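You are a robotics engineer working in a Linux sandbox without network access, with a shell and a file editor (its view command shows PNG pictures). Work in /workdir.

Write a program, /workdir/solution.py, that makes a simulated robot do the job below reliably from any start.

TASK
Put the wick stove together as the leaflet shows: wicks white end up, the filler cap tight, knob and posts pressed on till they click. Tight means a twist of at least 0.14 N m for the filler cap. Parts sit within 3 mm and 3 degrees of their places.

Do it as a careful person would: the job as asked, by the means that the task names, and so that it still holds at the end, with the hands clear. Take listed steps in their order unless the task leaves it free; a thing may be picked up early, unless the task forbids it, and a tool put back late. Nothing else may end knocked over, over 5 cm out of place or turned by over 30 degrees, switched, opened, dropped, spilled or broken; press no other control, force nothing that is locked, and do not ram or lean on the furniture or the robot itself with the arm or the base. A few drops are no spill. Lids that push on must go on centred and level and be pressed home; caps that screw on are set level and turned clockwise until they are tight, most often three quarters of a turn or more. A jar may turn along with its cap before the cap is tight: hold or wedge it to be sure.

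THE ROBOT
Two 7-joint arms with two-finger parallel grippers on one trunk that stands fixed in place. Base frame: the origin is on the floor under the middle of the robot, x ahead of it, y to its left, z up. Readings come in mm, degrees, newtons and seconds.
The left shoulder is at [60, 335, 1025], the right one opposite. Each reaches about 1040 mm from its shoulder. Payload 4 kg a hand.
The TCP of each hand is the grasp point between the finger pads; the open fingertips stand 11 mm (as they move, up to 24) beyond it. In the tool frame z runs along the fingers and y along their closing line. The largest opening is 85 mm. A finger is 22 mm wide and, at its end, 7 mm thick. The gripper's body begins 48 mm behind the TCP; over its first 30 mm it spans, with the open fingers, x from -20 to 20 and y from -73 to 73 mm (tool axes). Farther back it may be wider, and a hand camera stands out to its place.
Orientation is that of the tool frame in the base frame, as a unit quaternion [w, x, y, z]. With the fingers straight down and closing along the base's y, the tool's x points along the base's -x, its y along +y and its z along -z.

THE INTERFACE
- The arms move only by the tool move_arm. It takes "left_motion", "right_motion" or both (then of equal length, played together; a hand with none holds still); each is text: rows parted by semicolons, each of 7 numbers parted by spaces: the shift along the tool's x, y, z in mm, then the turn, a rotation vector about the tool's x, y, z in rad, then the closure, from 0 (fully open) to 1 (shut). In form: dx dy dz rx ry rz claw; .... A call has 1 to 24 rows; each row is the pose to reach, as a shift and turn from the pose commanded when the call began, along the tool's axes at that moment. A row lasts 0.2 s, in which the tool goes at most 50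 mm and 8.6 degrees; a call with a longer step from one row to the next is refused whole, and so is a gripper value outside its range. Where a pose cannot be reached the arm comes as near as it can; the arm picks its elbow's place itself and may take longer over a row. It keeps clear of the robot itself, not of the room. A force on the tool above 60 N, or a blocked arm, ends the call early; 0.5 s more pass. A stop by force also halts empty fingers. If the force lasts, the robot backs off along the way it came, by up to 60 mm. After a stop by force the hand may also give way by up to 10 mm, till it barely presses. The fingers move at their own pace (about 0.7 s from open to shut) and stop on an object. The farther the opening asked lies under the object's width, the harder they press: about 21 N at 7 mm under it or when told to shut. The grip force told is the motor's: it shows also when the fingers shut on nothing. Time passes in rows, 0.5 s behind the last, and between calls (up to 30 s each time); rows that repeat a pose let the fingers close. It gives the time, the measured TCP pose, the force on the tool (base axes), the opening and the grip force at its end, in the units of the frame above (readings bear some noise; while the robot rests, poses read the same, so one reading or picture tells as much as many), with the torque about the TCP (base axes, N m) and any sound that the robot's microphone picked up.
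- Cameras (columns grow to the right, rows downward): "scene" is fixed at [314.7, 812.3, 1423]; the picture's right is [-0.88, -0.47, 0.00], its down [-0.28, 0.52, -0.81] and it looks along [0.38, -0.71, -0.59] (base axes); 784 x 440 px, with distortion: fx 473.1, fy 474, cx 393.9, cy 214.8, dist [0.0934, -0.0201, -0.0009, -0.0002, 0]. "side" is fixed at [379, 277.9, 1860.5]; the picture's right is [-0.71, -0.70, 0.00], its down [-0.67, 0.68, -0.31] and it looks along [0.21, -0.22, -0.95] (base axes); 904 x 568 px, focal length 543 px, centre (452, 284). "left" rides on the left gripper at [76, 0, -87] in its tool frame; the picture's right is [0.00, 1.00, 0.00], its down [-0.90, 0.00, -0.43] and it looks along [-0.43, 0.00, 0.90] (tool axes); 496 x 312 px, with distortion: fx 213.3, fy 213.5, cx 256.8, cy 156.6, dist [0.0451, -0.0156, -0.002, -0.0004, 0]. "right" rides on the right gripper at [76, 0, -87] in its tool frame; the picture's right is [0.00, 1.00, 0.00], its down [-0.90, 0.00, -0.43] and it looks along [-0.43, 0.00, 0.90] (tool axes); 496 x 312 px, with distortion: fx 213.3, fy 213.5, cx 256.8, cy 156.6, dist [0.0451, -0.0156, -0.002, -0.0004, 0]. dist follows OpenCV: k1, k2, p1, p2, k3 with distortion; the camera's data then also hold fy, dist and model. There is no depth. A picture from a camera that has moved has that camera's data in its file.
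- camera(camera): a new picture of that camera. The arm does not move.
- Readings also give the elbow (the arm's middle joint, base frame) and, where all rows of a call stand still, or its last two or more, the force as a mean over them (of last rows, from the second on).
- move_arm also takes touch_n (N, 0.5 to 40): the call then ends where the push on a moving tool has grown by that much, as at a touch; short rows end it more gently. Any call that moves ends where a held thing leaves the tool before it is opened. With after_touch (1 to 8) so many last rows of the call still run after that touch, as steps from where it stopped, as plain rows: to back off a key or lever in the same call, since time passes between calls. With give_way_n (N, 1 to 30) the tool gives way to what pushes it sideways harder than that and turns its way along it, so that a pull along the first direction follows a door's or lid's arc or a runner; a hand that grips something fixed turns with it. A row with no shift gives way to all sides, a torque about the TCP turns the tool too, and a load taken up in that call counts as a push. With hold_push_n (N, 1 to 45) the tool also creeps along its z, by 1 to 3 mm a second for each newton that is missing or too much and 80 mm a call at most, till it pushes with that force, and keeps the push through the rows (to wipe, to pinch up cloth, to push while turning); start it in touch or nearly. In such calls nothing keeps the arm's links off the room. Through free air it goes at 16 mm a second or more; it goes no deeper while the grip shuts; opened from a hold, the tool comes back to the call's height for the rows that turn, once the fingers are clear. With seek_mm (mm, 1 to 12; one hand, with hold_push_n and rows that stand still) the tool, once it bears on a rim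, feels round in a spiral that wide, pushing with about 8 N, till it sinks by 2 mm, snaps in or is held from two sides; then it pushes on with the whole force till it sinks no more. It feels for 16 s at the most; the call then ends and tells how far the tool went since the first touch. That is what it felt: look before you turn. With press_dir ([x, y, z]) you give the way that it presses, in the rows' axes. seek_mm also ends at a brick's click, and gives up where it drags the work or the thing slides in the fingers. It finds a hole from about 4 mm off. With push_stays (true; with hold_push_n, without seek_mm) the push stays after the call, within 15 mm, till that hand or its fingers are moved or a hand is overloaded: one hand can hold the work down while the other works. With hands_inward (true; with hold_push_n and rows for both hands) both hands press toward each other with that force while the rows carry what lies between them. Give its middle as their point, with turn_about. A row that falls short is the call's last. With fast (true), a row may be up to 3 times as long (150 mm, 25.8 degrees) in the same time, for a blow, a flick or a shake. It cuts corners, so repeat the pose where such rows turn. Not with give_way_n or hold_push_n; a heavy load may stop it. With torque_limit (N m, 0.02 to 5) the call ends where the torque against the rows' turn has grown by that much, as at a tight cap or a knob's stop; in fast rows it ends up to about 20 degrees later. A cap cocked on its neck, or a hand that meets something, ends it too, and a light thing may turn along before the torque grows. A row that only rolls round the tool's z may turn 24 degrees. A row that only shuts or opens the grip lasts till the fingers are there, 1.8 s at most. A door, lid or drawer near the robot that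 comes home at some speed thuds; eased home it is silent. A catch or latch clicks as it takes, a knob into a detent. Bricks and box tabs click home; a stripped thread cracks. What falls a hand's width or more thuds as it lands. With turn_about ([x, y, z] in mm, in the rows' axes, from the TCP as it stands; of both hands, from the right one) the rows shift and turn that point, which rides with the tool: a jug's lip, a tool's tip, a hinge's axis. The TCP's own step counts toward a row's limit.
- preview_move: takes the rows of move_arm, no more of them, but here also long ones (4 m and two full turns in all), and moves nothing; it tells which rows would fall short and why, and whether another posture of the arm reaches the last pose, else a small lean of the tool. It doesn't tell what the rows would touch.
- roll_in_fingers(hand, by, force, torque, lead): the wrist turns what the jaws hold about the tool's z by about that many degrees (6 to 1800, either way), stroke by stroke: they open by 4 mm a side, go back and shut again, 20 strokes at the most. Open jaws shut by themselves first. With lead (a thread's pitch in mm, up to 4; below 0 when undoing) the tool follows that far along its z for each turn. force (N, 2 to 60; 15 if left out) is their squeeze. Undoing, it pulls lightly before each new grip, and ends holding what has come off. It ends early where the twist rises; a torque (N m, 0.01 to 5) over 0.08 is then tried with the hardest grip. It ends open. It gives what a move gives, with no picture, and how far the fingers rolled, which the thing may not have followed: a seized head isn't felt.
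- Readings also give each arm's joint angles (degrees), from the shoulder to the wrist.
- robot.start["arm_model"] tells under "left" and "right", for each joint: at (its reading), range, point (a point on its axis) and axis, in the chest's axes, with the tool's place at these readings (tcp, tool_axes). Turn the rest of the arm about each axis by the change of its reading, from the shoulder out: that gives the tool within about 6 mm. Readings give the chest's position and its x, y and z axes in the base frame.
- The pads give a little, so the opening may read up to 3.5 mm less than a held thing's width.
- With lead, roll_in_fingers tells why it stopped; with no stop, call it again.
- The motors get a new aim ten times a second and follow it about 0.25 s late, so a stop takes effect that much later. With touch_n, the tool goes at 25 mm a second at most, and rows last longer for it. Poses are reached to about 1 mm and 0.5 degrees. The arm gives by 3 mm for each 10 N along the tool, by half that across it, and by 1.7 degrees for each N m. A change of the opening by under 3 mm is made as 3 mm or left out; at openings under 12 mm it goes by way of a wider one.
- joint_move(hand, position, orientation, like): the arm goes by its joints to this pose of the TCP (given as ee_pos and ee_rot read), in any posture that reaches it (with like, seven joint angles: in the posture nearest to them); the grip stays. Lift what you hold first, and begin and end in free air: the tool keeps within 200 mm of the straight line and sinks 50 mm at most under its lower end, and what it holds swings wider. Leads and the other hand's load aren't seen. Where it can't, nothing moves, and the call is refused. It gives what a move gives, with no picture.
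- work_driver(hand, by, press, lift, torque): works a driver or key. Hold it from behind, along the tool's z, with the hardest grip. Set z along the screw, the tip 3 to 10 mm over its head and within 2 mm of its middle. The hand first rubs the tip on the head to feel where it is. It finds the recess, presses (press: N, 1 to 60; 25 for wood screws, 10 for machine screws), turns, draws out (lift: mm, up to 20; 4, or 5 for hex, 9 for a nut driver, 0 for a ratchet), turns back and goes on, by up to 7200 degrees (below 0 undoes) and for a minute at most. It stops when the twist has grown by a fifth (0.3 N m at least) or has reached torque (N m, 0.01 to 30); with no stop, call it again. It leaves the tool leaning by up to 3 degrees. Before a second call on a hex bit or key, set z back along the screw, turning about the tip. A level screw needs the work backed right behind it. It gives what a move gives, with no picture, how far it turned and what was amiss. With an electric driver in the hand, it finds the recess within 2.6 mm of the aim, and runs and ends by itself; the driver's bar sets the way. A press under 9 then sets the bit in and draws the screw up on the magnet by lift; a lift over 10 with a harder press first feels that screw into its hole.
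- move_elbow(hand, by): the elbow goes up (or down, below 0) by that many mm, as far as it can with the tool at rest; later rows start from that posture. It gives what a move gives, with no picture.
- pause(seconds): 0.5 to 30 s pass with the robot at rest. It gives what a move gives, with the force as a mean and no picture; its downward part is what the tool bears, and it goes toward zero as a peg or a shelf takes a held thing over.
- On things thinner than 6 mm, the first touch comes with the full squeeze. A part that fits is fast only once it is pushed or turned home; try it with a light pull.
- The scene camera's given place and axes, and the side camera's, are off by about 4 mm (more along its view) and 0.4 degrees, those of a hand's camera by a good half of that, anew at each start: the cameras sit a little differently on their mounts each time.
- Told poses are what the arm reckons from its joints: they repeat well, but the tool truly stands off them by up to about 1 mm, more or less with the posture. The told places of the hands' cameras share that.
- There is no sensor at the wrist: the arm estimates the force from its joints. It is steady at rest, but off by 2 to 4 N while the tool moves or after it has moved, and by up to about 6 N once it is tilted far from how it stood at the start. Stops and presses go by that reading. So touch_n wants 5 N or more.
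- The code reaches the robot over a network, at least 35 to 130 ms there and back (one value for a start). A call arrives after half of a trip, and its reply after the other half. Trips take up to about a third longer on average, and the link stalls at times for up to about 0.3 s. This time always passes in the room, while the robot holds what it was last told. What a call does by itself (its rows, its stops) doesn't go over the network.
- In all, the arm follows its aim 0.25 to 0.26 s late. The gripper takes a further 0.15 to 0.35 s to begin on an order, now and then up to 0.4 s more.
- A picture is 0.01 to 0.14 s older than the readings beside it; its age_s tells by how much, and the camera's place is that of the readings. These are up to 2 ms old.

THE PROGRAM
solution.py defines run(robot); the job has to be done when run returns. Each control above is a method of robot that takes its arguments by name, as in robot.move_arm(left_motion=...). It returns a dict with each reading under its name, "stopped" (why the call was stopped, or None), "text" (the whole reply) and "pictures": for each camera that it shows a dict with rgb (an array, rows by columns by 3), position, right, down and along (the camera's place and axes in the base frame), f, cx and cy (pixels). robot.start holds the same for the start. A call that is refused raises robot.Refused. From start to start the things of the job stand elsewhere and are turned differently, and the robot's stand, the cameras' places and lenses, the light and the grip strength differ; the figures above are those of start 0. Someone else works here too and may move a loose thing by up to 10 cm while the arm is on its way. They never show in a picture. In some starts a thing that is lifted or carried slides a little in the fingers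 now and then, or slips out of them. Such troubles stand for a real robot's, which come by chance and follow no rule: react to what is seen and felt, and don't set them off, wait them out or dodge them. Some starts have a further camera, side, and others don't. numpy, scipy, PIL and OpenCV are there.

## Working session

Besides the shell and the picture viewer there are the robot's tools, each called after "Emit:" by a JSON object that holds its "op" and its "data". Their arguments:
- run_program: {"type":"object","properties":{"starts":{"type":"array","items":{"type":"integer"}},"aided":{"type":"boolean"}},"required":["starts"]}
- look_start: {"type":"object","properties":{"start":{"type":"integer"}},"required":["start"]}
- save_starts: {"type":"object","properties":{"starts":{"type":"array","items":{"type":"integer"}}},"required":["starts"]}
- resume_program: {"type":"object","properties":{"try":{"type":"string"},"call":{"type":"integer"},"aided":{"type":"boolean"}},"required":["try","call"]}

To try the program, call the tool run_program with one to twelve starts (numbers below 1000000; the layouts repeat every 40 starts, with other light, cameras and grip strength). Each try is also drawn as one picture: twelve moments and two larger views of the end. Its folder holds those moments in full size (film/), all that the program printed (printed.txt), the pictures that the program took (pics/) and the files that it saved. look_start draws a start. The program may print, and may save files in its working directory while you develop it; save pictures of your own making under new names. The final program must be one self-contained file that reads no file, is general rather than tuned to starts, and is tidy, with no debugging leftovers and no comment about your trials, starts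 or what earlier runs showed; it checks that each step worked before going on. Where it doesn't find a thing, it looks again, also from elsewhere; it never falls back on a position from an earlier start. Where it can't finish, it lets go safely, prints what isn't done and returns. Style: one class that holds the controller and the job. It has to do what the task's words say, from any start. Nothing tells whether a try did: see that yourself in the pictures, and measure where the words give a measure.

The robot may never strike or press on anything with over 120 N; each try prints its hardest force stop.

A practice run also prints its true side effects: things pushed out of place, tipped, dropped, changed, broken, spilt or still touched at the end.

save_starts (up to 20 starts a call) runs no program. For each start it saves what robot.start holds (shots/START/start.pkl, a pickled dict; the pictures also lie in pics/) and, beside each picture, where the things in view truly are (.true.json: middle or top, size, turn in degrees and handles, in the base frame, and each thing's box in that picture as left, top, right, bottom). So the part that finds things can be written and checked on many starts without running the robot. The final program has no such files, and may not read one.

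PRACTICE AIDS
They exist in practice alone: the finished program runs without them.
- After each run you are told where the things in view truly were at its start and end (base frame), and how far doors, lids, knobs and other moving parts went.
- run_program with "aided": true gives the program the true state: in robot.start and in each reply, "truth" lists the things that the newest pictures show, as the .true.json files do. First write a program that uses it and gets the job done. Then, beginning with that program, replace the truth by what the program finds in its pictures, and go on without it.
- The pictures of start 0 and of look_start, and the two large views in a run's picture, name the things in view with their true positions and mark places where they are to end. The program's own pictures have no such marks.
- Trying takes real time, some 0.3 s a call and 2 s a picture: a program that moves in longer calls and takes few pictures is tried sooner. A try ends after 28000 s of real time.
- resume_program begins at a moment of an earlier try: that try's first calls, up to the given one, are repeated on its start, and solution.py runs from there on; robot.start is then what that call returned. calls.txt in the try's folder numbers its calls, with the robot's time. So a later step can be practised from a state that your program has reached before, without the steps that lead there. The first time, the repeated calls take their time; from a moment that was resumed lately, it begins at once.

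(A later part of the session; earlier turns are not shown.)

```bash
cd /workdir && cat src/g_job.py | sed -n 1,420p
```

```text
# ------------------------------------------------------------------ the job

class Trouble(Exception):
    """Something went otherwise than planned."""


class Missing(Trouble):
    """A part is not where it was thought to be."""


class StoveAssembly:
    """The controller of both arms, and the job that it does."""

    ATTEMPTS = 9
    FOUND = 0.18        # the least evidence for a thing in close views
    PRESENT = 0.12      # the least evidence for a thing where it is expected
    TOUCH = 7           # N
    CLICK = 26          # N
    TIGHT = 0.2         # N m
    TAPS = [(0, 0), (2, 0), (-2, 0), (0, 1.7), (0, -1.7), (4, 0), (-4, 0)]      # along and across the pads

    def __init__(self, robot):
        self.robot, self.reading = robot, robot.start
        chest = np.array(robot.start["chest position"])
        self.arms = [Record(name=name, side=side, shoulder=chest + [60, 335 * side, 0], parked=False, opening=OPEN,
                            load=None, mount=CAMERA, white=None) for name, side in zip(HANDS, (1, -1))]
        self.things, self.stove, self.bench, self.backdrop = [], None, None, None
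        self.steps = [Record(name=name, seat=seat, done=False) for name, seat in STEPS]
        self.outlooks, self.reference, self.stands = [], [], []

    # -------------------------------------------------------------- the steps

    def run(self):
        try:
            self.take_stock()
            for name in dict.fromkeys(step.name for step in self.steps):
                if MODELS[name].rod:
                    self.find_rods(name)
                for step in self.open_steps(name):
                    self.complete(step)
        except Exception as trouble:
            print(f"Stopped: {trouble}.")
        self.withdraw()
        left = [step.name for step in self.steps if not step.done]
        print("Not done: " + ", ".join(left) + "." if left else "The stove is put together.")

    def open_steps(self, name):
        return [step for step in self.steps if step.name == name and not step.done]

    def complete(self, step):
        """Work at one step until it is seen to be done, finding the part anew after each trouble."""
        for _ in range(self.ATTEMPTS):
            if step.done:
                return
            part = min((thing for thing in self.loose() if thing.name == step.name),
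                       key=lambda thing: (thing.setbacks > 1, thing.sure, norm(middle(thing) - middle(self.stove))))
            try:
                self.bring(part, step)
                self.secure(part)
            except (Trouble, self.robot.Refused) as trouble:
                print(f"{part.name}: {trouble}.")
                self.empty_hands()
                part.setbacks += 1
                part.sure, part.lost = False, part.lost or isinstance(trouble, Missing) or part.setbacks % 3 == 0
        if not step.done:
            raise Trouble(f"the {step.name} could not be fitted")

    def bring(self, part, step):
        """Get a part onto its seat, laying it down in between if it can't be turned upright in one go."""
        if not part.sure:
            self.locate(part)
        if self.step_of(part):
            return
        seat, drops = self.stove.pose @ step.seat, part.shape.drops
        plan = self.plan(part, seat, drops)
        if not plan:
            self.lay_aside(part, seat)
            self.locate(part)
            plan = self.plan(part, seat, drops)
        if not plan:
            raise Trouble("there is no way to take it")
        self.pick(part, plan)
        self.insert(plan.arm, plan)
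        if part.shape.clicks:
            part.fast = self.press(plan.arm)
        self.release(plan.arm)
        self.confirm(part, plan.arm)

    def secure(self, part):
        """Finish the step of a part that is on its seat."""
        step = self.step_of(part)
        if not step:
            raise Trouble("it doesn't sit on its seat")
        if part.name == "filler cap":
            self.tighten(part)
        elif part.shape.clicks and not part.fast:
            self.press_from_above(part)
        part.seated, part.views, step.done = True, [], True

    def step_of(self, part):
        """The open step on whose seat a part is."""
        for step in self.open_steps(part.name):
            if misfit(part.shape, part.pose, self.stove.pose @ step.seat) < 1:
                return step
        return None

    # -------------------------------------------------------------- what stands where

    def loose(self):
        return [thing for thing in self.things if thing.name in dict(STEPS) and not thing.seated]

    def others(self, part=None):
        return [thing for thing in self.things if thing is not part and not thing.lost]

    def region(self, centre, reach, height=0):
        """The corners of a space to search: on the table round a centre, and up to a height over the board."""
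        x, y, level = self.stove.pose[:3, 3]
        low, high = np.clip([centre[:2] - reach, centre[:2] + reach], (x - 255, y - 650), (x + 205, y + 475))
        return np.r_[low, level - BOARD_THICKNESS], np.r_[high, level + height]

    def everywhere(self, height=0):
        return self.region(middle(self.stove), np.inf, height)

    def take_stock(self):
        """Find the stove, the two blocks with their wicks and posts, and the other parts."""
        self.place_stove(self.find_stove())
        shape, rough = self.stove.shape, self.stove.pose[:3, 3]
        for arm, (x, y) in product(self.arms, [(-70, 400), (100, 340), (100, 120), (-70, 110)]):
            self.outlooks.append(self.outlook([arm], rough[None] + [x, arm.side * y, 0], 410, 10))
        views = self.survey()
        self.place_stove(search(shape, views, rough - [40, 40, 24], rough + [40, 40, 24], [])[0])
        edges = apply(self.stove.pose, shape.edges[:, :3])
        close = [self.look_from(*self.outlook([arm], edges, 270, 25)) for arm in self.arms[::-1]]
        self.place_stove(fitted(shape, self.stove.pose, views + close, [3, 3, 3, 0.01, 0.01, 2]))
        if evidence(shape, self.stove.pose, close) < self.FOUND:
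            raise Trouble("the stove isn't where it seemed to be")
        for name in ("wick rack", "post rack", "heat shield", "pan support", "outer chimney", "inner chimney",
                     "flame spreader", "filler cap", "knob"):
            shape = MODELS[name]
            region = self.region(middle(self.stove) - [45, 0, 0], (155, 375)) if shape.level else self.everywhere()
            self.things.append(make_thing(name, search(shape, views, *region, self.things)[0]))

    def find_rods(self, name):
        """Look closely at the block of wicks or posts, and keep views of the bench from before any of them is taken."""
        rack = next(thing for thing in self.things if thing.name == f"{name} rack")
        for _ in range(self.ATTEMPTS):
            try:
                self.locate(rack)
                break
            except Missing:
                rack.lost = True
        else:
            raise Trouble(f"the {name}s are nowhere to be seen")
        rods = [make_thing(name, rack.pose @ shift(*stand)) for stand in STANDS[name]]
        for rod in rods:
            rod.sure, rod.views = True, rack.views
        self.things = [thing for thing in self.things if thing is not rack] + [make_thing(f"{name} block", rack.pose)] + rods
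        self.stands = [make_thing(name, rod.pose) for rod in rods]
        self.reference = self.survey()

    def find_stove(self):
        """A rough pose of the stove from the first pictures or, failing that, from new ones."""
        pictures = self.robot.start["pictures"]
        for arm in self.arms:
            self.rest(arm)
        for x in (450, 600, None):
            views = [make_view(pictures[name], camera_pose(pictures[name]), tool, OPEN) for name, tool in
                     [("scene", None)] + [(hand, camera_pose(pictures[hand]) @ inv(CAMERA)) for hand in HANDS]]
            for view in views:
                view.white = board_colour([view])
            pose, score = search(MODELS["stove"], views, [400, -350, 690], [950, 350, 790], [])
            if score > 0.15:
                return pose
            if x:
                for arm in self.arms:
                    self.rest(arm, shift(x, 200 * arm.side, 1100) @ turn(y=-20) @ turn(z=180) @ DOWN)
                pictures = {name: self.robot.camera(camera=name)["pictures"][name] for name in ("scene", *HANDS)}
                for arm in self.arms:
                    self.rest(arm)
        raise Trouble("the stove is nowhere to be seen")

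    def place_stove(self, pose):
        board = shift(*pose[:3, 3])
        self.stove, self.backdrop = make_thing("stove", pose), make_thing("backdrop", board)
        self.bench = make_thing("bench", board)
        self.things = [self.stove, self.bench]

    def locate(self, part):
        """Find a part from close by. A lost one is first looked for in the holes near it, then all round."""
        shape, wide = part.shape, []
        seats = [self.stove.pose @ step.seat for step in self.open_steps(part.name)]
        if shape.rod and self.find_in_holes(part, seats):
            return
        if part.lost or shape.rod:
            wide = self.survey()
            self.update_others(part, wide)
            regions = [self.region(middle(part), 130, top(self.stove) - self.stove.pose[2, 3])]
            regions += [self.everywhere(20)] * bool(part.decoys)
            part.pose, _ = max((search(shape, wide, *region, self.others(part), seats, part.decoys)
                                for region in regions), key=lambda pair: pair[1])
            part.lost = False
        part.views = self.look_closely([part])
        height = max(0, bottom(part) - self.stove.pose[2, 3]) + 15 * bool(wide)
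        region = self.region(middle(part), 30 if shape.rod else 60, height)
        pose, score = search(shape, part.views + wide * shape.rod, *region, self.others(part), seats)
        self.require(part, score, self.FOUND, "it isn't where it seemed to be")
        part.pose, part.sure = pose, True

    @staticmethod
    def require(part, score, least, complaint):
        """Give a place up if too little speaks for the part there; the more often it was missed, the less will do."""
        if score < least * max(0.92 ** len(part.decoys), 0.7):
            part.decoys.append(middle(part))
            raise Missing(complaint)

    def find_in_holes(self, rod, seats):
        """Whether a lost rod stands in one of the empty holes near where it was last."""
        holes = [make_thing(rod.name, pose) for pose in seats] + self.stands
        holes = [hole for hole in holes if norm((middle(hole) - middle(rod))[:2]) < 45
                 and clearance(rod.shape, hole.pose, [thing for thing in self.others(rod) if thing.name == rod.name]) > 0]
        if not holes:
            return False
        views, known = self.look_closely(holes), self.others(rod)
        poses = [fitted(rod.shape, hole.pose, views, [1, 1, 0.5, 1.5, 1.5, 0.1], blockers=known) for hole in holes]
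        scores = [presence(rod.shape, pose, views, known) for pose in poses]
        if max(scores) > self.FOUND:
            rod.pose, rod.views, rod.sure, rod.lost = poses[np.argmax(scores)], views, True, False
        return rod.sure

    def update_others(self, part, views):
        """Follow the loose parts that somebody has moved."""
        for thing in self.loose():
            if thing is not part and not thing.shape.rod:
                known = self.others(thing)
                pose, score = search(thing.shape, views, *self.region(middle(thing), 110), known)
                if score > 1.5 * evidence(thing.shape, thing.pose, views, 0, known):
                    thing.pose, thing.sure = pose, False

    # -------------------------------------------------------------- looking

    def outlook(self, arms, target, distance, *wishes):
        for extra in (0, 60, 140):
            found = plan_look(arms, target, distance + extra, self.others() + [self.backdrop], *wishes)
            if found:
                return found
        raise Trouble("it is out of the hands' sight")

    def survey(self):
        """Views of the whole bench, always from the same places. The first ones also calibrate the cameras."""
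        shots = []
        for arm, tool in self.outlooks:
            self.travel(arm, tool, OPEN)
            shots.append(self.shoot(arm))
        for arm in self.arms:
            if arm.white is None:
                own = [shot for shot in shots if shot.arm is arm]
                arm.mount = calibrate([shot.picture for shot in own], own[0].opening)
                arm.white = board_colour([self.develop(shot) for shot in own])
        views = [self.develop(shot) for shot in shots]
        for view in views:
            view.trust = np.where(shows_table(view, self.bench), 1, 0.4).astype(np.float16)
        for view, old in zip(views, self.reference):
            view.before = old, self.stove.pose[2, 3] + 28
        return views

    def look_closely(self, things):
        """Two views of some things from new sides."""
        points = np.concatenate([apply(thing.pose, thing.shape.spots) for thing in things])
        axis = things[0].pose[:3, 2] if things[0].shape.mouth else None
        views = things[0].views[-1:]
        for _ in range(2):
            place = self.outlook(self.arms, points, 175 + 0.4 * np.ptp(points, axis=0).max(), 30, views, axis)
            views.append(self.look_from(*place))
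        return views[-2:]

    def look_from(self, arm, tool):
        self.travel(arm, tool, OPEN)
        return self.look(arm)

    def look(self, arm):
        return self.develop(self.shoot(arm))

    def shoot(self, arm):
        picture = self.robot.camera(camera=arm.name)["pictures"][arm.name]
        tool = camera_pose(picture) @ inv(CAMERA)
        tool[:3, 3] = self.tool(arm)[:3, 3]
        return Record(arm=arm, picture=picture, tool=tool, opening=self.width(arm))

    @staticmethod
    def develop(shot):
        view = make_view(shot.picture, shot.tool @ shot.arm.mount, shot.tool, shot.opening)
        view.white = shot.arm.white
        return view

    def register(self, view):
        """The small motion that takes the stove as it is known to the stove as one view shows it."""
        guides = [self.stove] + [thing for thing in self.things if thing.seated]
        return fit(guides, [view], [1.2, 1.2, 0.4, 0.1, 0.1, 0.3], blockers=self.others())

    def sight(self, arm):
        """See how the load sits in the fingers, which let it slide and swivel. Returns the line of sight to its foot."""
        view, tool, load = self.look(arm), self.tool(arm), arm.load
        shape, known = load.part.shape, self.others(load.part)
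        pads = tool @ shift(z=fingertip(load.grip.width) - load.grip.depth)
        pivot = shift(*pads[:3, 3]) @ swing(tool[:3, 2], -UP) @ shift(*-tool[:3, 3]) @ tool
        blind = shape.rod and angle(view.eye - load.part.pose[:3, 3], UP) < 7
        sigma = [0.3, 0.2, 0.1, 0.2, 0.15, 0.4] if blind else [0.6, 0.2, 0.9, 0.4, 2, 0.4]
        slides = np.array([0] if shape.rod else [0, 4, 8])
        poses = np.array([fitted(shape, pose, [view], sigma, reaches=(6, 4, 3, 2, 1.5, 1.5),
                                 blockers=known, pivot=pivot) for pose in shift(z=-slides) @ tool @ load.hold])
        load.part.pose = poses[np.argmax(evidence(shape, poses, [view], 0, known) * (1 - slides / 34))]
        load.hold = inv(tool) @ load.part.pose
        return unit(load.part.pose[:3, 3] - view.eye)

    def confirm(self, part, arm):
        """See where a part that was just let go has come to rest."""
        view, known = self.look(arm), self.others(part)
        motion = self.register(view)
        pose = fitted(part.shape, motion @ part.pose, [view], [1, 1, 1, 1, 1, 0.5], blockers=known)
        part.pose, part.views = inv(motion) @ pose, [view]
        if not part.fast and presence(part.shape, pose, [view], known) < self.PRESENT:
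            raise Missing("it can't be seen on its seat")

    # -------------------------------------------------------------- handling parts

    def plan(self, part, target, drops=(0,)):
        known = self.others(part)
        return (plan_transfer(self.arms, part, target, known + [self.backdrop], drops)
                or plan_transfer(self.arms, part, target, known, drops))

    def pick(self, part, plan):
        """Take a last look at a part from just behind the grasp, then take it."""
        arm, shape, known = plan.arm, part.shape, self.others(part)
        self.travel(arm, plan.pose @ plan.grasp @ shift(z=-HOVER), plan.opening)
        view = self.look(arm)
        sigma = [1.5, 1.5, 0.5, 1, 1, 1] if abs(plan.pose[2, 2]) > 0.995 else [1.5, 1.5, 1.5, 2, 2, 2]
        part.pose = fitted(shape, plan.pose, [view] + part.views, sigma, blockers=known)
        self.require(part, presence(shape, part.pose, [view], known), self.PRESENT, "it is no longer in its place")
        grasp = part.pose @ plan.grasp
        self.go(arm, grasp @ shift(z=-HOVER + 10))
        if self.go(arm, grasp, 4, self.TOUCH) and norm((self.tool(arm) - grasp)[:3, 3]) > 2.5:
            self.go(arm, grasp @ shift(z=-HOVER))
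            raise Missing("the fingers met something on their way")
        x, _, z = (inv(self.tool(arm)) @ grasp)[:3, 3]
        self.set_fingers(arm, 0)
        if not self.holds(arm, plan.grip):
            self.set_fingers(arm, max(plan.opening, self.width(arm) + 6))
            self.go(arm, grasp @ shift(z=-HOVER))
            raise Missing("the fingers missed it")
        arm.load = Record(part=part, grip=plan.grip, hold=shift(x, 0, z) @ inv(plan.grasp), home=self.tool(arm))

    def holds(self, arm, grip):
        return self.width(arm) > 1 and abs(self.width(arm) - grip.width) < 3.5

    @staticmethod
    def carrying(arm, pose, height=0):
        """The tool pose that has the load at a height over a pose."""
        return shift(z=height) @ pose @ inv(arm.load.hold)

    def insert(self, arm, plan):
        """Line the load up over its seat by sight and lower it by feel, trying a little aside if it meets the rim."""
        part, shape = arm.load.part, arm.load.part.shape
        over = shift(z=shape.rise) @ plan.goal
        showing = plan_showing(arm, over, self.others(part)) if shape.rod else over
        self.travel(arm, self.carrying(arm, showing))
        for _ in range(2):
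            ray = self.sight(arm)
            self.go(arm, self.carrying(arm, over), 10)
            self.go(arm, self.carrying(arm, plan.goal, shape.entry + 7), 4, self.TOUCH)
            goal = self.register(self.look(arm)) @ plan.goal
            across = self.tool(arm)[:3, 1]
            for x, y in self.TAPS:
                aim = shift(*x * np.cross(across, UP) + y * across) @ goal
                self.go(arm, self.carrying(arm, aim, shape.entry + 4), 5, self.TOUCH)
                self.go(arm, self.carrying(arm, aim, plan.drop or -8), 1.3, self.TOUCH)
                height = (part.pose - goal)[2, 3]
                if height < plan.drop + max(3, shape.entry / 2 - 12):
                    part.pose = plan.goal
                    return
                if shape.rod and 2.5 < abs(height - shape.entry) < 12:
                    arm.load.hold = inv(self.tool(arm)) @ shift(*ray * (shape.entry - height) / ray[2]) @ part.pose
                self.go(arm, shift(z=4) @ self.tool(arm))
            self.go(arm, self.carrying(arm, over), 10)
            self.go(arm, self.carrying(arm, showing), 10)
        raise Trouble("it doesn't go onto its seat")

    def press(self, arm):
        """Push straight down from a light touch; tells whether that gave a click."""
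        pose = arm.load and arm.load.part.pose
        self.go(arm, shift(z=-21) @ self.tool(arm), 1, self.CLICK)
        if arm.load:
            arm.load.part.pose = pose
        return "snap" in self.reading["text"]

    def release(self, arm):
        """Take the push off the load, let go of it and draw back."""
        load, arm.load = arm.load, None
        push = self.reading[f"{arm.name}_contact_force"][2]
        if push > 5:
            self.call(arm, inv(self.tool(arm)) @ shift(z=[0.7 * (push - 3)] * 2) @ self.tool(arm))
        self.set_fingers(arm, load.grip.release)
        self.go(arm, self.tool(arm) @ shift(z=-HOVER), 10)

    def lay_aside(self, part, seat):
        """Set a part down on a free spot of the board, turned so that it can be taken to its seat from there."""
        shape, known = part.shape, self.others(part)
        spots = self.stove.pose[:3, 3] + grid(span(-185, 60, 20), span(-390, 390, 20), [0])
        gaps = separation(known[:1] + known[2:], spots + 15 * UP, shape.radius + 70)
        spot = spots[np.argmax(gaps - norm(spots - [520, 0, spots[0, 2]], axis=1) / 20)]
        options = []
        for rotation in [np.eye(4)] + list(turn(z=np.arange(0, 360, 45)) @ turn(y=90)):
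            points = apply(rotation, shape.points - shape.middle)
            pose = shift(*spot - points[:, 2].min() * UP) @ rotation @ shift(*-shape.middle)
            first = self.plan(part, pose)
            second = first and plan_transfer(self.arms, make_thing(part.name, pose), seat, known, shape.drops)
            if second:
                options.append((first.cost + second.cost, first))
        if not options:
```

```bash
cd /workdir && cat src/g_job.py | sed -n 420,600p; cat src/f_plan.py
```

```text
        if not options:
            raise Trouble("there is no way to take it")
        plan = min(options, key=lambda option: option[0])[1]
        self.pick(part, plan)
        self.set_down(plan.arm, self.carrying(plan.arm, plan.goal))

    def set_down(self, arm, tool):
        self.travel(arm, shift(z=15) @ tool)
        self.go(arm, shift(z=-4) @ tool, 1.3, self.TOUCH)
        self.release(arm)

    def upright_tool(self, part, height, opening, stroke=0):
        """The arm and upright tool pose that suit best to work on a part, with the fingertips at a height on it."""
        centre = shift(*apply(part.pose, height * UP[None])[0])
        tools = centre @ turn(z=np.arange(0, 360, 5)) @ DOWN @ shift(z=-fingertip(opening))
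        swept = tools[:, None] @ turn(z=span(0, stroke, 30))
        gaps = room(swept, opening + 10, self.others(part)).min(1)
        costs = [effort(arm, swept, HOVER).max(1) + crowding(gaps) - gaps / 10 + 0.3 * arm.parked for arm in self.arms]
        which, index = np.unravel_index(np.argmin(costs), np.shape(costs))
        if np.isinf(costs[which][index]):
            raise Trouble("it is out of reach")
        return self.arms[which], tools[index]

    def press_from_above(self, part):
        """Press a part home with the fingertips on its shoulder."""
        pin = 6 * part.shape.rod
        arm, tool = self.upright_tool(part, part.shape.clicks + 3, pin)
        self.travel(arm, shift(z=HOVER) @ tool, pin and 24)
        self.go(arm, tool, 4, self.TOUCH)
        self.set_fingers(arm, 0)
        self.go(arm, shift(z=-9) @ tool, 1.3, self.TOUCH)
        part.fast = self.press(arm)
        self.go(arm, shift(z=8) @ tool)
        self.set_fingers(arm, pin and 24)
        self.go(arm, shift(z=HOVER) @ tool)
        if not part.fast:
            raise Trouble("it doesn't click")

    def tighten(self, cap):
        """Screw the cap down in short strokes, which keep the fingers off the burner, till it twice stands the twist."""
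        seat = self.stove.pose @ shift(*NECK, 90)
        cap.pose = seat
        arm, tool = self.upright_tool(cap, -2, 30, 65)
        self.travel(arm, shift(z=HOVER) @ tool, 42)
        tool = self.register(self.look(arm)) @ tool
        self.go(arm, shift(z=HOVER - 10) @ tool)
        if self.go(arm, tool, 4, self.TOUCH):
            raise Trouble("the fingers met something on their way")
        stops = 0
        for _ in range(32):
            self.reading = self.robot.roll_in_fingers(hand=arm.name, by=60, force=20, torque=self.TIGHT, lead=2)
            stops = stops + 1 if self.reading["stopped"] else 0
            self.set_fingers(arm, 39)
            self.go(arm, tool)
            if stops == 3:
                break
        self.go(arm, shift(z=HOVER) @ tool)
        if stops < 3:
            raise Trouble("it doesn't come tight")
        cap.pose = shift(z=-6) @ seat
        self.confirm(cap, arm)

    def empty_hands(self):
        """Set back whatever a hand still holds."""
        for arm in self.arms:
            if arm.load:
                try:
                    self.set_down(arm, arm.load.home)
                except Trouble:
                    if arm.load:
                        self.release(arm)

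    def withdraw(self):
        try:
            self.empty_hands()
            for arm in self.arms:
                self.park(arm)
        except (Trouble, self.robot.Refused) as trouble:
            print(f"A hand is not clear: {trouble}.")

    # -------------------------------------------------------------- moving

    def tool(self, arm):
        pose = shift(*self.reading[f"{arm.name}_ee_pos"])
        pose[:3, :3] = Rotation.from_quat(np.roll(self.reading[f"{arm.name}_ee_rot"], -1)).as_matrix()
        return pose

    def width(self, arm):
        return self.reading[f"{arm.name}_grip_width"]

    def call(self, arm, steps, **options):
        """One call of move_arm, with steps from where the tool is. Notices when the load is gone."""
        rows = np.c_[steps[:, :3, 3], np.radians(rotation_vector(steps)), np.full(len(steps), 1 - arm.opening / OPEN)]
        text = "; ".join(" ".join(f"{value:.4f}" for value in row) for row in rows)
        self.reading = self.robot.move_arm(**{f"{arm.name}_motion": text}, **options)
        arm.parked, stopped = False, self.reading["stopped"] or ""
        if arm.load:
            arm.load.part.pose = self.tool(arm) @ arm.load.hold
            if "left the tool" in stopped or not self.holds(arm, arm.load.grip):
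                arm.load.part.lost, arm.load = True, None
                raise Missing("it slipped out of the fingers")
        return stopped

    def follow(self, arm, tools, touch=None):
        """Pass through tool poses and come to rest. Tells whether a touch of that many N ended the move."""
        for first in range(0, len(tools), 23):
            part = tools[first:first + 23]
            stopped = self.call(arm, inv(self.tool(arm)) @ np.r_[part, part[-1:]], **({"touch_n": touch} if touch else {}))
            if touch and "as much as was asked" in stopped:
                return True
            if stopped or norm((self.tool(arm) - part[-1])[:3, 3]) > 12 + (touch or 0) / 2:
                raise Trouble("the arm didn't get there")
        return False

    def go(self, arm, goal, step=35, touch=None):
        return self.follow(arm, interpolate(arm, [self.tool(arm), goal], step), touch)

    def set_fingers(self, arm, opening):
        arm.opening = opening
        self.call(arm, np.array([np.eye(4)] * 2))

    def travel(self, arm, goal, opening=None):
        """Rise, cross over everything, and come down with care. Loose parts may have been moved to anywhere."""
        for other in self.arms:
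            if other is not arm:
                self.park(other)
        load = arm.load
        opening = self.width(arm) if opening is None else opening
        known = self.others(load and load.part)
        floor = max([top(thing) for thing in self.loose() if not (thing.shape.rod or thing.lost)]
                    + [self.stove.pose[2, 3] + thing.shape.height * thing.lost for thing in self.things])
        points = apply(load.hold, load.part.shape.points) if load else np.zeros((0, 3))
        route = plan_route(arm, self.tool(arm), goal, max(opening, self.width(arm)), points, known, floor, 16 if load else 30)
        if route[0, 2, 3] > self.tool(arm)[2, 3] + 1:
            self.go(arm, route[0], 20 if load else 35)
        arm.opening = arm.opening if load else opening
        self.follow(arm, interpolate(arm, [self.tool(arm), *route[1:]], 35))
        if route[-1, 2, 3] > goal[2, 3] + 1 and self.go(arm, goal, 20, 10):
            raise Trouble("the hand met something on its way")

    @staticmethod
    def resting_pose(arm):
        return shift(380, 480 * arm.side, 1080) @ turn(z=180) @ DOWN

    def park(self, arm):
        if not arm.parked:
            self.travel(arm, self.resting_pose(arm), OPEN)
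            self.rest(arm)

    def rest(self, arm, tool=None):
        """Go by the joints, through free air, to a posture with the elbow up and the wrist unwound."""
        arm.parked, tool = tool is None, self.resting_pose(arm) if tool is None else tool
        orientation = np.roll(Rotation.from_matrix(tool[:3, :3]).as_quat(), 1)
        self.reading = self.robot.joint_move(hand=arm.name, position=tool[:3, 3].tolist(), orientation=orientation.tolist(),
                                             like=[0, 10, 0, 90, 0, 80, 0])


def run(robot):
    StoveAssembly(robot).run()


# ------------------------------------------------------------------ planning

HOVER = 45      # how far behind its grasp a hand takes a last look


def room(tools, opening, things, horizon=70):
    """How near the hand comes to any of the things, at each tool pose."""
    hand = hand_model(round(opening))
    return (separation(things, apply(tools, hand.points), horizon) - hand.room).min(-1)


def crowding(gaps):
    """What it costs to pass things at these gaps."""
    return np.where(gaps < 0.6, np.inf, (np.maximum(7 - gaps, 0) / 6) ** 2)


def effort(arm, tools, rise=0):
    """What it costs an arm to reach tool poses and to rise from them."""
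    across = np.maximum(-arm.side * tools[..., 1, 3] - 100, 0) / 200
    return (strain(arm.shoulder, tools) + strain(arm.shoulder, shift(z=rise) @ tools)) / 2 + across ** 4


@lru_cache(maxsize=None)
def holds(name):
    """The ways to hold a part: the tool's poses in its frame, with their grips, costs and levers."""
    part, found = make_thing(name, np.eye(4)), []
    for grip in part.shape.grips:
        tip = fingertip(grip.width)
        pads = [(0, grip.depth), (0, grip.depth / 2), (0, 1)] + [(s * (11 - c), c) for c in (5.5, 3.7, 2.3) for s in (-1, 1)]
        ways = np.array([(anchor, x, depth, pitch, flip) for anchor, (x, depth), pitch, flip in product(
            grip.anchors, pads, range(-180, 180, 15), (0, 180) if grip.x or grip.y else (0,))])
        anchor, x, depth, pitch, flip = ways.T
        tools = (turn(z=grip.yaw) @ shift(grip.x, grip.y, anchor) @ turn(z=flip) @ turn(y=pitch) @ DOWN
                 @ shift(-x, 0, depth - tip))
        heights = np.arange(grip.low, grip.high) + 0.5
        on_pad = apply(inv(tools) @ turn(z=grip.yaw), grid([grip.x], [grip.y], heights))
        touching = (abs(on_pad[..., 0]) <= 11) & (on_pad[..., 2] <= tip)
        contact = np.maximum(touching.sum(1), 0.1)
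        cost = (8 / np.minimum(contact, 22) + np.minimum(abs(pitch), 45) / (45 if grip.y else 90)
                + abs(anchor - grip.anchors[0]) / 60 + abs(x) / 25 + (grip.depth - depth) / 40)
        if part.shape.rod:
            slant = angle((tools @ CAMERA)[:, :3, 3], UP)
            cost += part.shape.height / 50 * np.maximum(1 - slant / 12, 0)      # the camera can't see its foot
        lever = abs(touching @ heights / contact - part.shape.middle[2]) * part.shape.height / 150 / contact
        for k in np.nonzero((contact >= 4) & (room(tools, grip.width + 6, [part]) > 0))[0]:
            found.append(Record(tool=tools[k], grip=grip, cost=cost[k], lever=lever[k]))
    return found


def cheapest(costs, extra):
    """The index with the least total cost, and that cost; `extra` is asked for as few indices as need be."""
    best = None, np.inf
    order = np.argsort(costs)
    for batch in np.split(order, range(6, len(order), 6)):
        batch = batch[costs[batch] < best[1]]
        if not len(batch):
            break
        totals = costs[batch] + extra(batch)
        best = min(best, (batch[totals.argmin()], totals.min()), key=lambda pair: pair[1])
    return best


def plan_transfer(arms, thing, target, obstacles, drops=(0,)):
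    """How best to take a thing and to set it down at a target, letting go at one of the heights `drops` over it."""
    shape, ways = thing.shape, holds(thing.name)
    turns = turn(z=np.arange(0, 360, shape.spin or 15))
    goals = np.concatenate([target @ turns] * len(drops))
    heights = np.repeat(drops, len(turns))
    ends = [np.eye(4)] + [shape.flip] * shape.reversible
    held = np.array([way.tool for way in ways])[:, None]
    tips = np.array([grid([-11, 11], [-way.grip.width / 2 - 4, way.grip.width / 2 + 4], [fingertip(way.grip.width)])
                     for way in ways])[:, None]
    options = []
    for arm, end in product(arms, ends):
        pose = thing.pose @ end
        tools = pose @ turns @ held, shift(z=heights) @ goals @ held
        costs = [effort(arm, tools[0], HOVER + 15), effort(arm, tools[1], shape.rise + 10) + heights / 30]
        for cost, poses in zip(costs, tools):
            cost[np.isfinite(cost)] += np.where(
                separation(obstacles, apply(poses, tips)[np.isfinite(cost)], 1).min(1) < 0.6, np.inf, 0)
        lean = max(np.hypot(*pose[:2, 2]), np.hypot(*target[:2, 2]))
        for k, way in enumerate(ways):
            base = way.cost + lean * way.lever + 0.3 * arm.parked
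            options.append(Record(bound=base + costs[0][k].min() + costs[1][k].min(), base=base, arm=arm, pose=pose,
                                  grip=way.grip, picks=tools[0][k], places=tools[1][k], costs=[c[k] for c in costs]))
    best = None
    backs = shift(z=-np.array([0, HOVER / 2, HOVER]))
    for option in sorted(options, key=lambda option: option.bound)[:300]:
        if option.bound >= (best.cost if best else np.inf):
            break
        grip, here = option.grip, make_thing(thing.name, option.pose)

        def near_pick(opening):
            return lambda k: np.maximum(
                crowding(room(option.picks[k, None] @ backs, opening, obstacles).min(1)),
                crowding(4 + room(option.picks[k, None] @ backs, opening, [here]).min(1)))

        def near_place(k):
            path = np.concatenate([option.places[k, None] @ backs, shift(z=np.array([15, 35])) @ option.places[k, None]], 1)
            return crowding(room(path, grip.release, obstacles).min(1))

        (pick, pick_cost), opening = min(
            ((cheapest(option.costs[0] + 0.6 * (spare < 16), near_pick(grip.width + spare)), grip.width + spare)
             for spare in (16, 9)), key=lambda pair: pair[0][1])
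        place, place_cost = cheapest(option.costs[1], near_place) if pick is not None else (None, np.inf)
        cost = option.base + pick_cost + place_cost
        if cost < (best.cost if best else np.inf):
            best = Record(cost=cost, arm=option.arm, grip=grip, opening=opening, pose=option.pose, drop=heights[place],
                          grasp=inv(option.pose) @ option.picks[pick], goal=goals[place] @ inv(turns[pick]))
    return best


def plan_look(arms, target, distance, obstacles, slant=30, unlike=(), axis=None):
    """The arm and tool pose from which to look at the middle of some points.

    The view differs from earlier ones, most from the last, and shows an end of the axis if one is given.
    """
    yaw, pitch, roll = grid(np.arange(0, 360, 15), np.arange(-10, 61, 10), [-20, 0, 20]).T
    tools = turn(z=yaw) @ turn(y=pitch) @ turn(x=roll) @ DOWN
    rays = (tools @ CAMERA)[:, :3, :3] @ unit(np.array([0, -0.14, 1]))
    eyes = target.mean(0) - distance * rays
    tools[:, :3, 3] = eyes - (tools @ CAMERA)[:, :3, 3]
    costs = (angle(rays, -UP) - slant) ** 2 / 400 + abs(roll) / 100 + abs(yaw - 180) / (30 * slant)
    for view, least in zip(unlike[::-1], (50, 30, 30)):
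        costs += np.maximum(least - angle(rays, target.mean(0) - view.eye), 0) ** 2 / 200
    if axis is not None:
        costs += 8 * np.maximum(0.55 - abs(rays @ axis), 0)

    def extra(batch):
        shown = [unblocked(target, np.ones(len(target), bool), eye, obstacles).mean() for eye in eyes[batch]]
        return crowding(room(tools[batch], OPEN, obstacles, 90) - 22) + 6 * (1 - np.array(shown))

    (index, cost), arm = min(((cheapest(costs + effort(arm, tools, 40) + 0.8 * arm.parked, extra), arm) for arm in arms),
                             key=lambda pair: pair[0][1])
    return (arm, tools[index]) if np.isfinite(cost) else None


def plan_showing(arm, pose, obstacles):
    """The nearest place beside a pose at which the hand's camera sees its rod's foot against a plain ground."""
    load = arm.load
    offsets = grid(span(-40, 40, 5), span(-40, 40, 5), [0])
    tool = pose @ inv(load.hold)
    rims = [apply(thing.pose, points) for thing in obstacles for points in [thing.shape.edges[:, :3]] + [
        apply(solid.pose, ring(solid.outer, solid.high)[:, :3]) for solid in thing.shape.solids if solid.round]]
    ray = unit((pose - tool @ arm.mount)[:3, 3])
    gaps = norm(np.cross(np.concatenate(rims) - pose[:3, 3] - offsets[:, None], ray), axis=-1).min(1)
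    costs = np.maximum(13 - gaps, 0) / 2 + norm(offsets, axis=1) / 30 + effort(arm, shift(*offsets.T) @ tool).clip(0, 9)

    def extra(batch):
        ways = shift(*(offsets[batch, None] * span(0.2, 1, 0.2)[:, None]).transpose(2, 0, 1))
        gaps = np.minimum(room(ways @ tool, load.grip.width, obstacles), clearance(load.part.shape, ways @ pose, obstacles))
        return crowding(gaps.min(1) - 3).clip(0, 20)

    return shift(*offsets[cheapest(costs, extra)[0]]) @ pose


def coordinates(arm, tool):
    """A tool pose as place, lean and roll, the roll counted so that the wrist never winds up."""
    lean = swing(-UP, tool[:3, 2])
    x, y, _ = -(inv(lean) @ tool)[:3, 0]
    out = tool[:3, 3] - WRIST * tool[:3, 2] - arm.shoulder
    bearing = np.degrees(np.arctan2(out[1], out[0]))
    return np.r_[tool[:3, 3], rotation_vector(lean)[:2], (np.degrees(np.arctan2(y, x)) - bearing) % 360 + bearing]


def interpolate(arm, waypoints, step, twist=7.5):
    """Tool poses after the first waypoint along all the others, at most `step` mm and `twist` degrees apart."""
    marks = np.array([coordinates(arm, tool) for tool in waypoints])
    legs = np.diff(marks, axis=0)
    reached = np.r_[0, np.cumsum(np.maximum(norm(legs[:, :3], axis=1) / step, norm(legs[:, 3:], axis=1) / twist) + 1e-6)]
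    x, y, z, lean_x, lean_y, roll = (np.interp(span(0, reached[-1], 1)[1:], reached, values) for values in marks.T)
    return shift(x, y, z) @ turn(lean_x, lean_y) @ turn(z=roll) @ DOWN


def plan_route(arm, start, goal, opening, load, obstacles, floor, margin):
    """Poses from over the start to over the goal that keep hand and load a margin off all things and over the floor."""
    hand = hand_model(round(opening))
    body, needs = np.concatenate([hand.points, load]), np.r_[hand.room, np.zeros(len(load))] + margin
    ceiling = max(map(top, obstacles))

    def lifted(*detour):
        tools = np.concatenate([[start], interpolate(arm, [start, *detour, goal], 25, 12)])
        points = apply(tools, body)
        lowest = (points[..., 2] - needs).min(1)
        least = np.maximum(floor - lowest, 0)
        lifts = np.maximum(ceiling - lowest, least)
        sinking = lifts > least
        while sinking.any():
            gaps = (separation(obstacles, points[sinking] + lifts[sinking, None, None] * UP, 130) - needs).min(1)
            lifts[sinking] = np.maximum(lifts[sinking] - np.maximum(gaps + 4, 0), least[sinking])
            sinking[sinking] = (gaps > 0) & (lifts[sinking] > least[sinking])
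        for first, last in combinations(range(len(lifts)), 2):
            between = slice(first, last + 1)
            lifts[between] = np.maximum(lifts[between], np.linspace(lifts[first], lifts[last], last - first + 1))
        return shift(z=lifts) @ tools

    routes = [lifted()]
    if len(load) and routes[0][:, 2, 3].max() > routes[0][[0, -1], 2, 3].max() + 30:
        direct, aside = interpolate(arm, [start, goal], 25), unit(np.cross(UP, goal[:3, 3] - start[:3, 3]))
        routes += [lifted(shift(*(off * aside)) @ direct[round(part * (len(direct) - 1))])
                   for part, off in product((0.4, 0.8, 1), (-160, -100, 100, 160))]
    return min(routes, key=lambda tools: tools[:, 2, 3].max() + 2 * len(tools)
               + 40 * np.minimum(strain(arm.shoulder, tools), 5).max())
```

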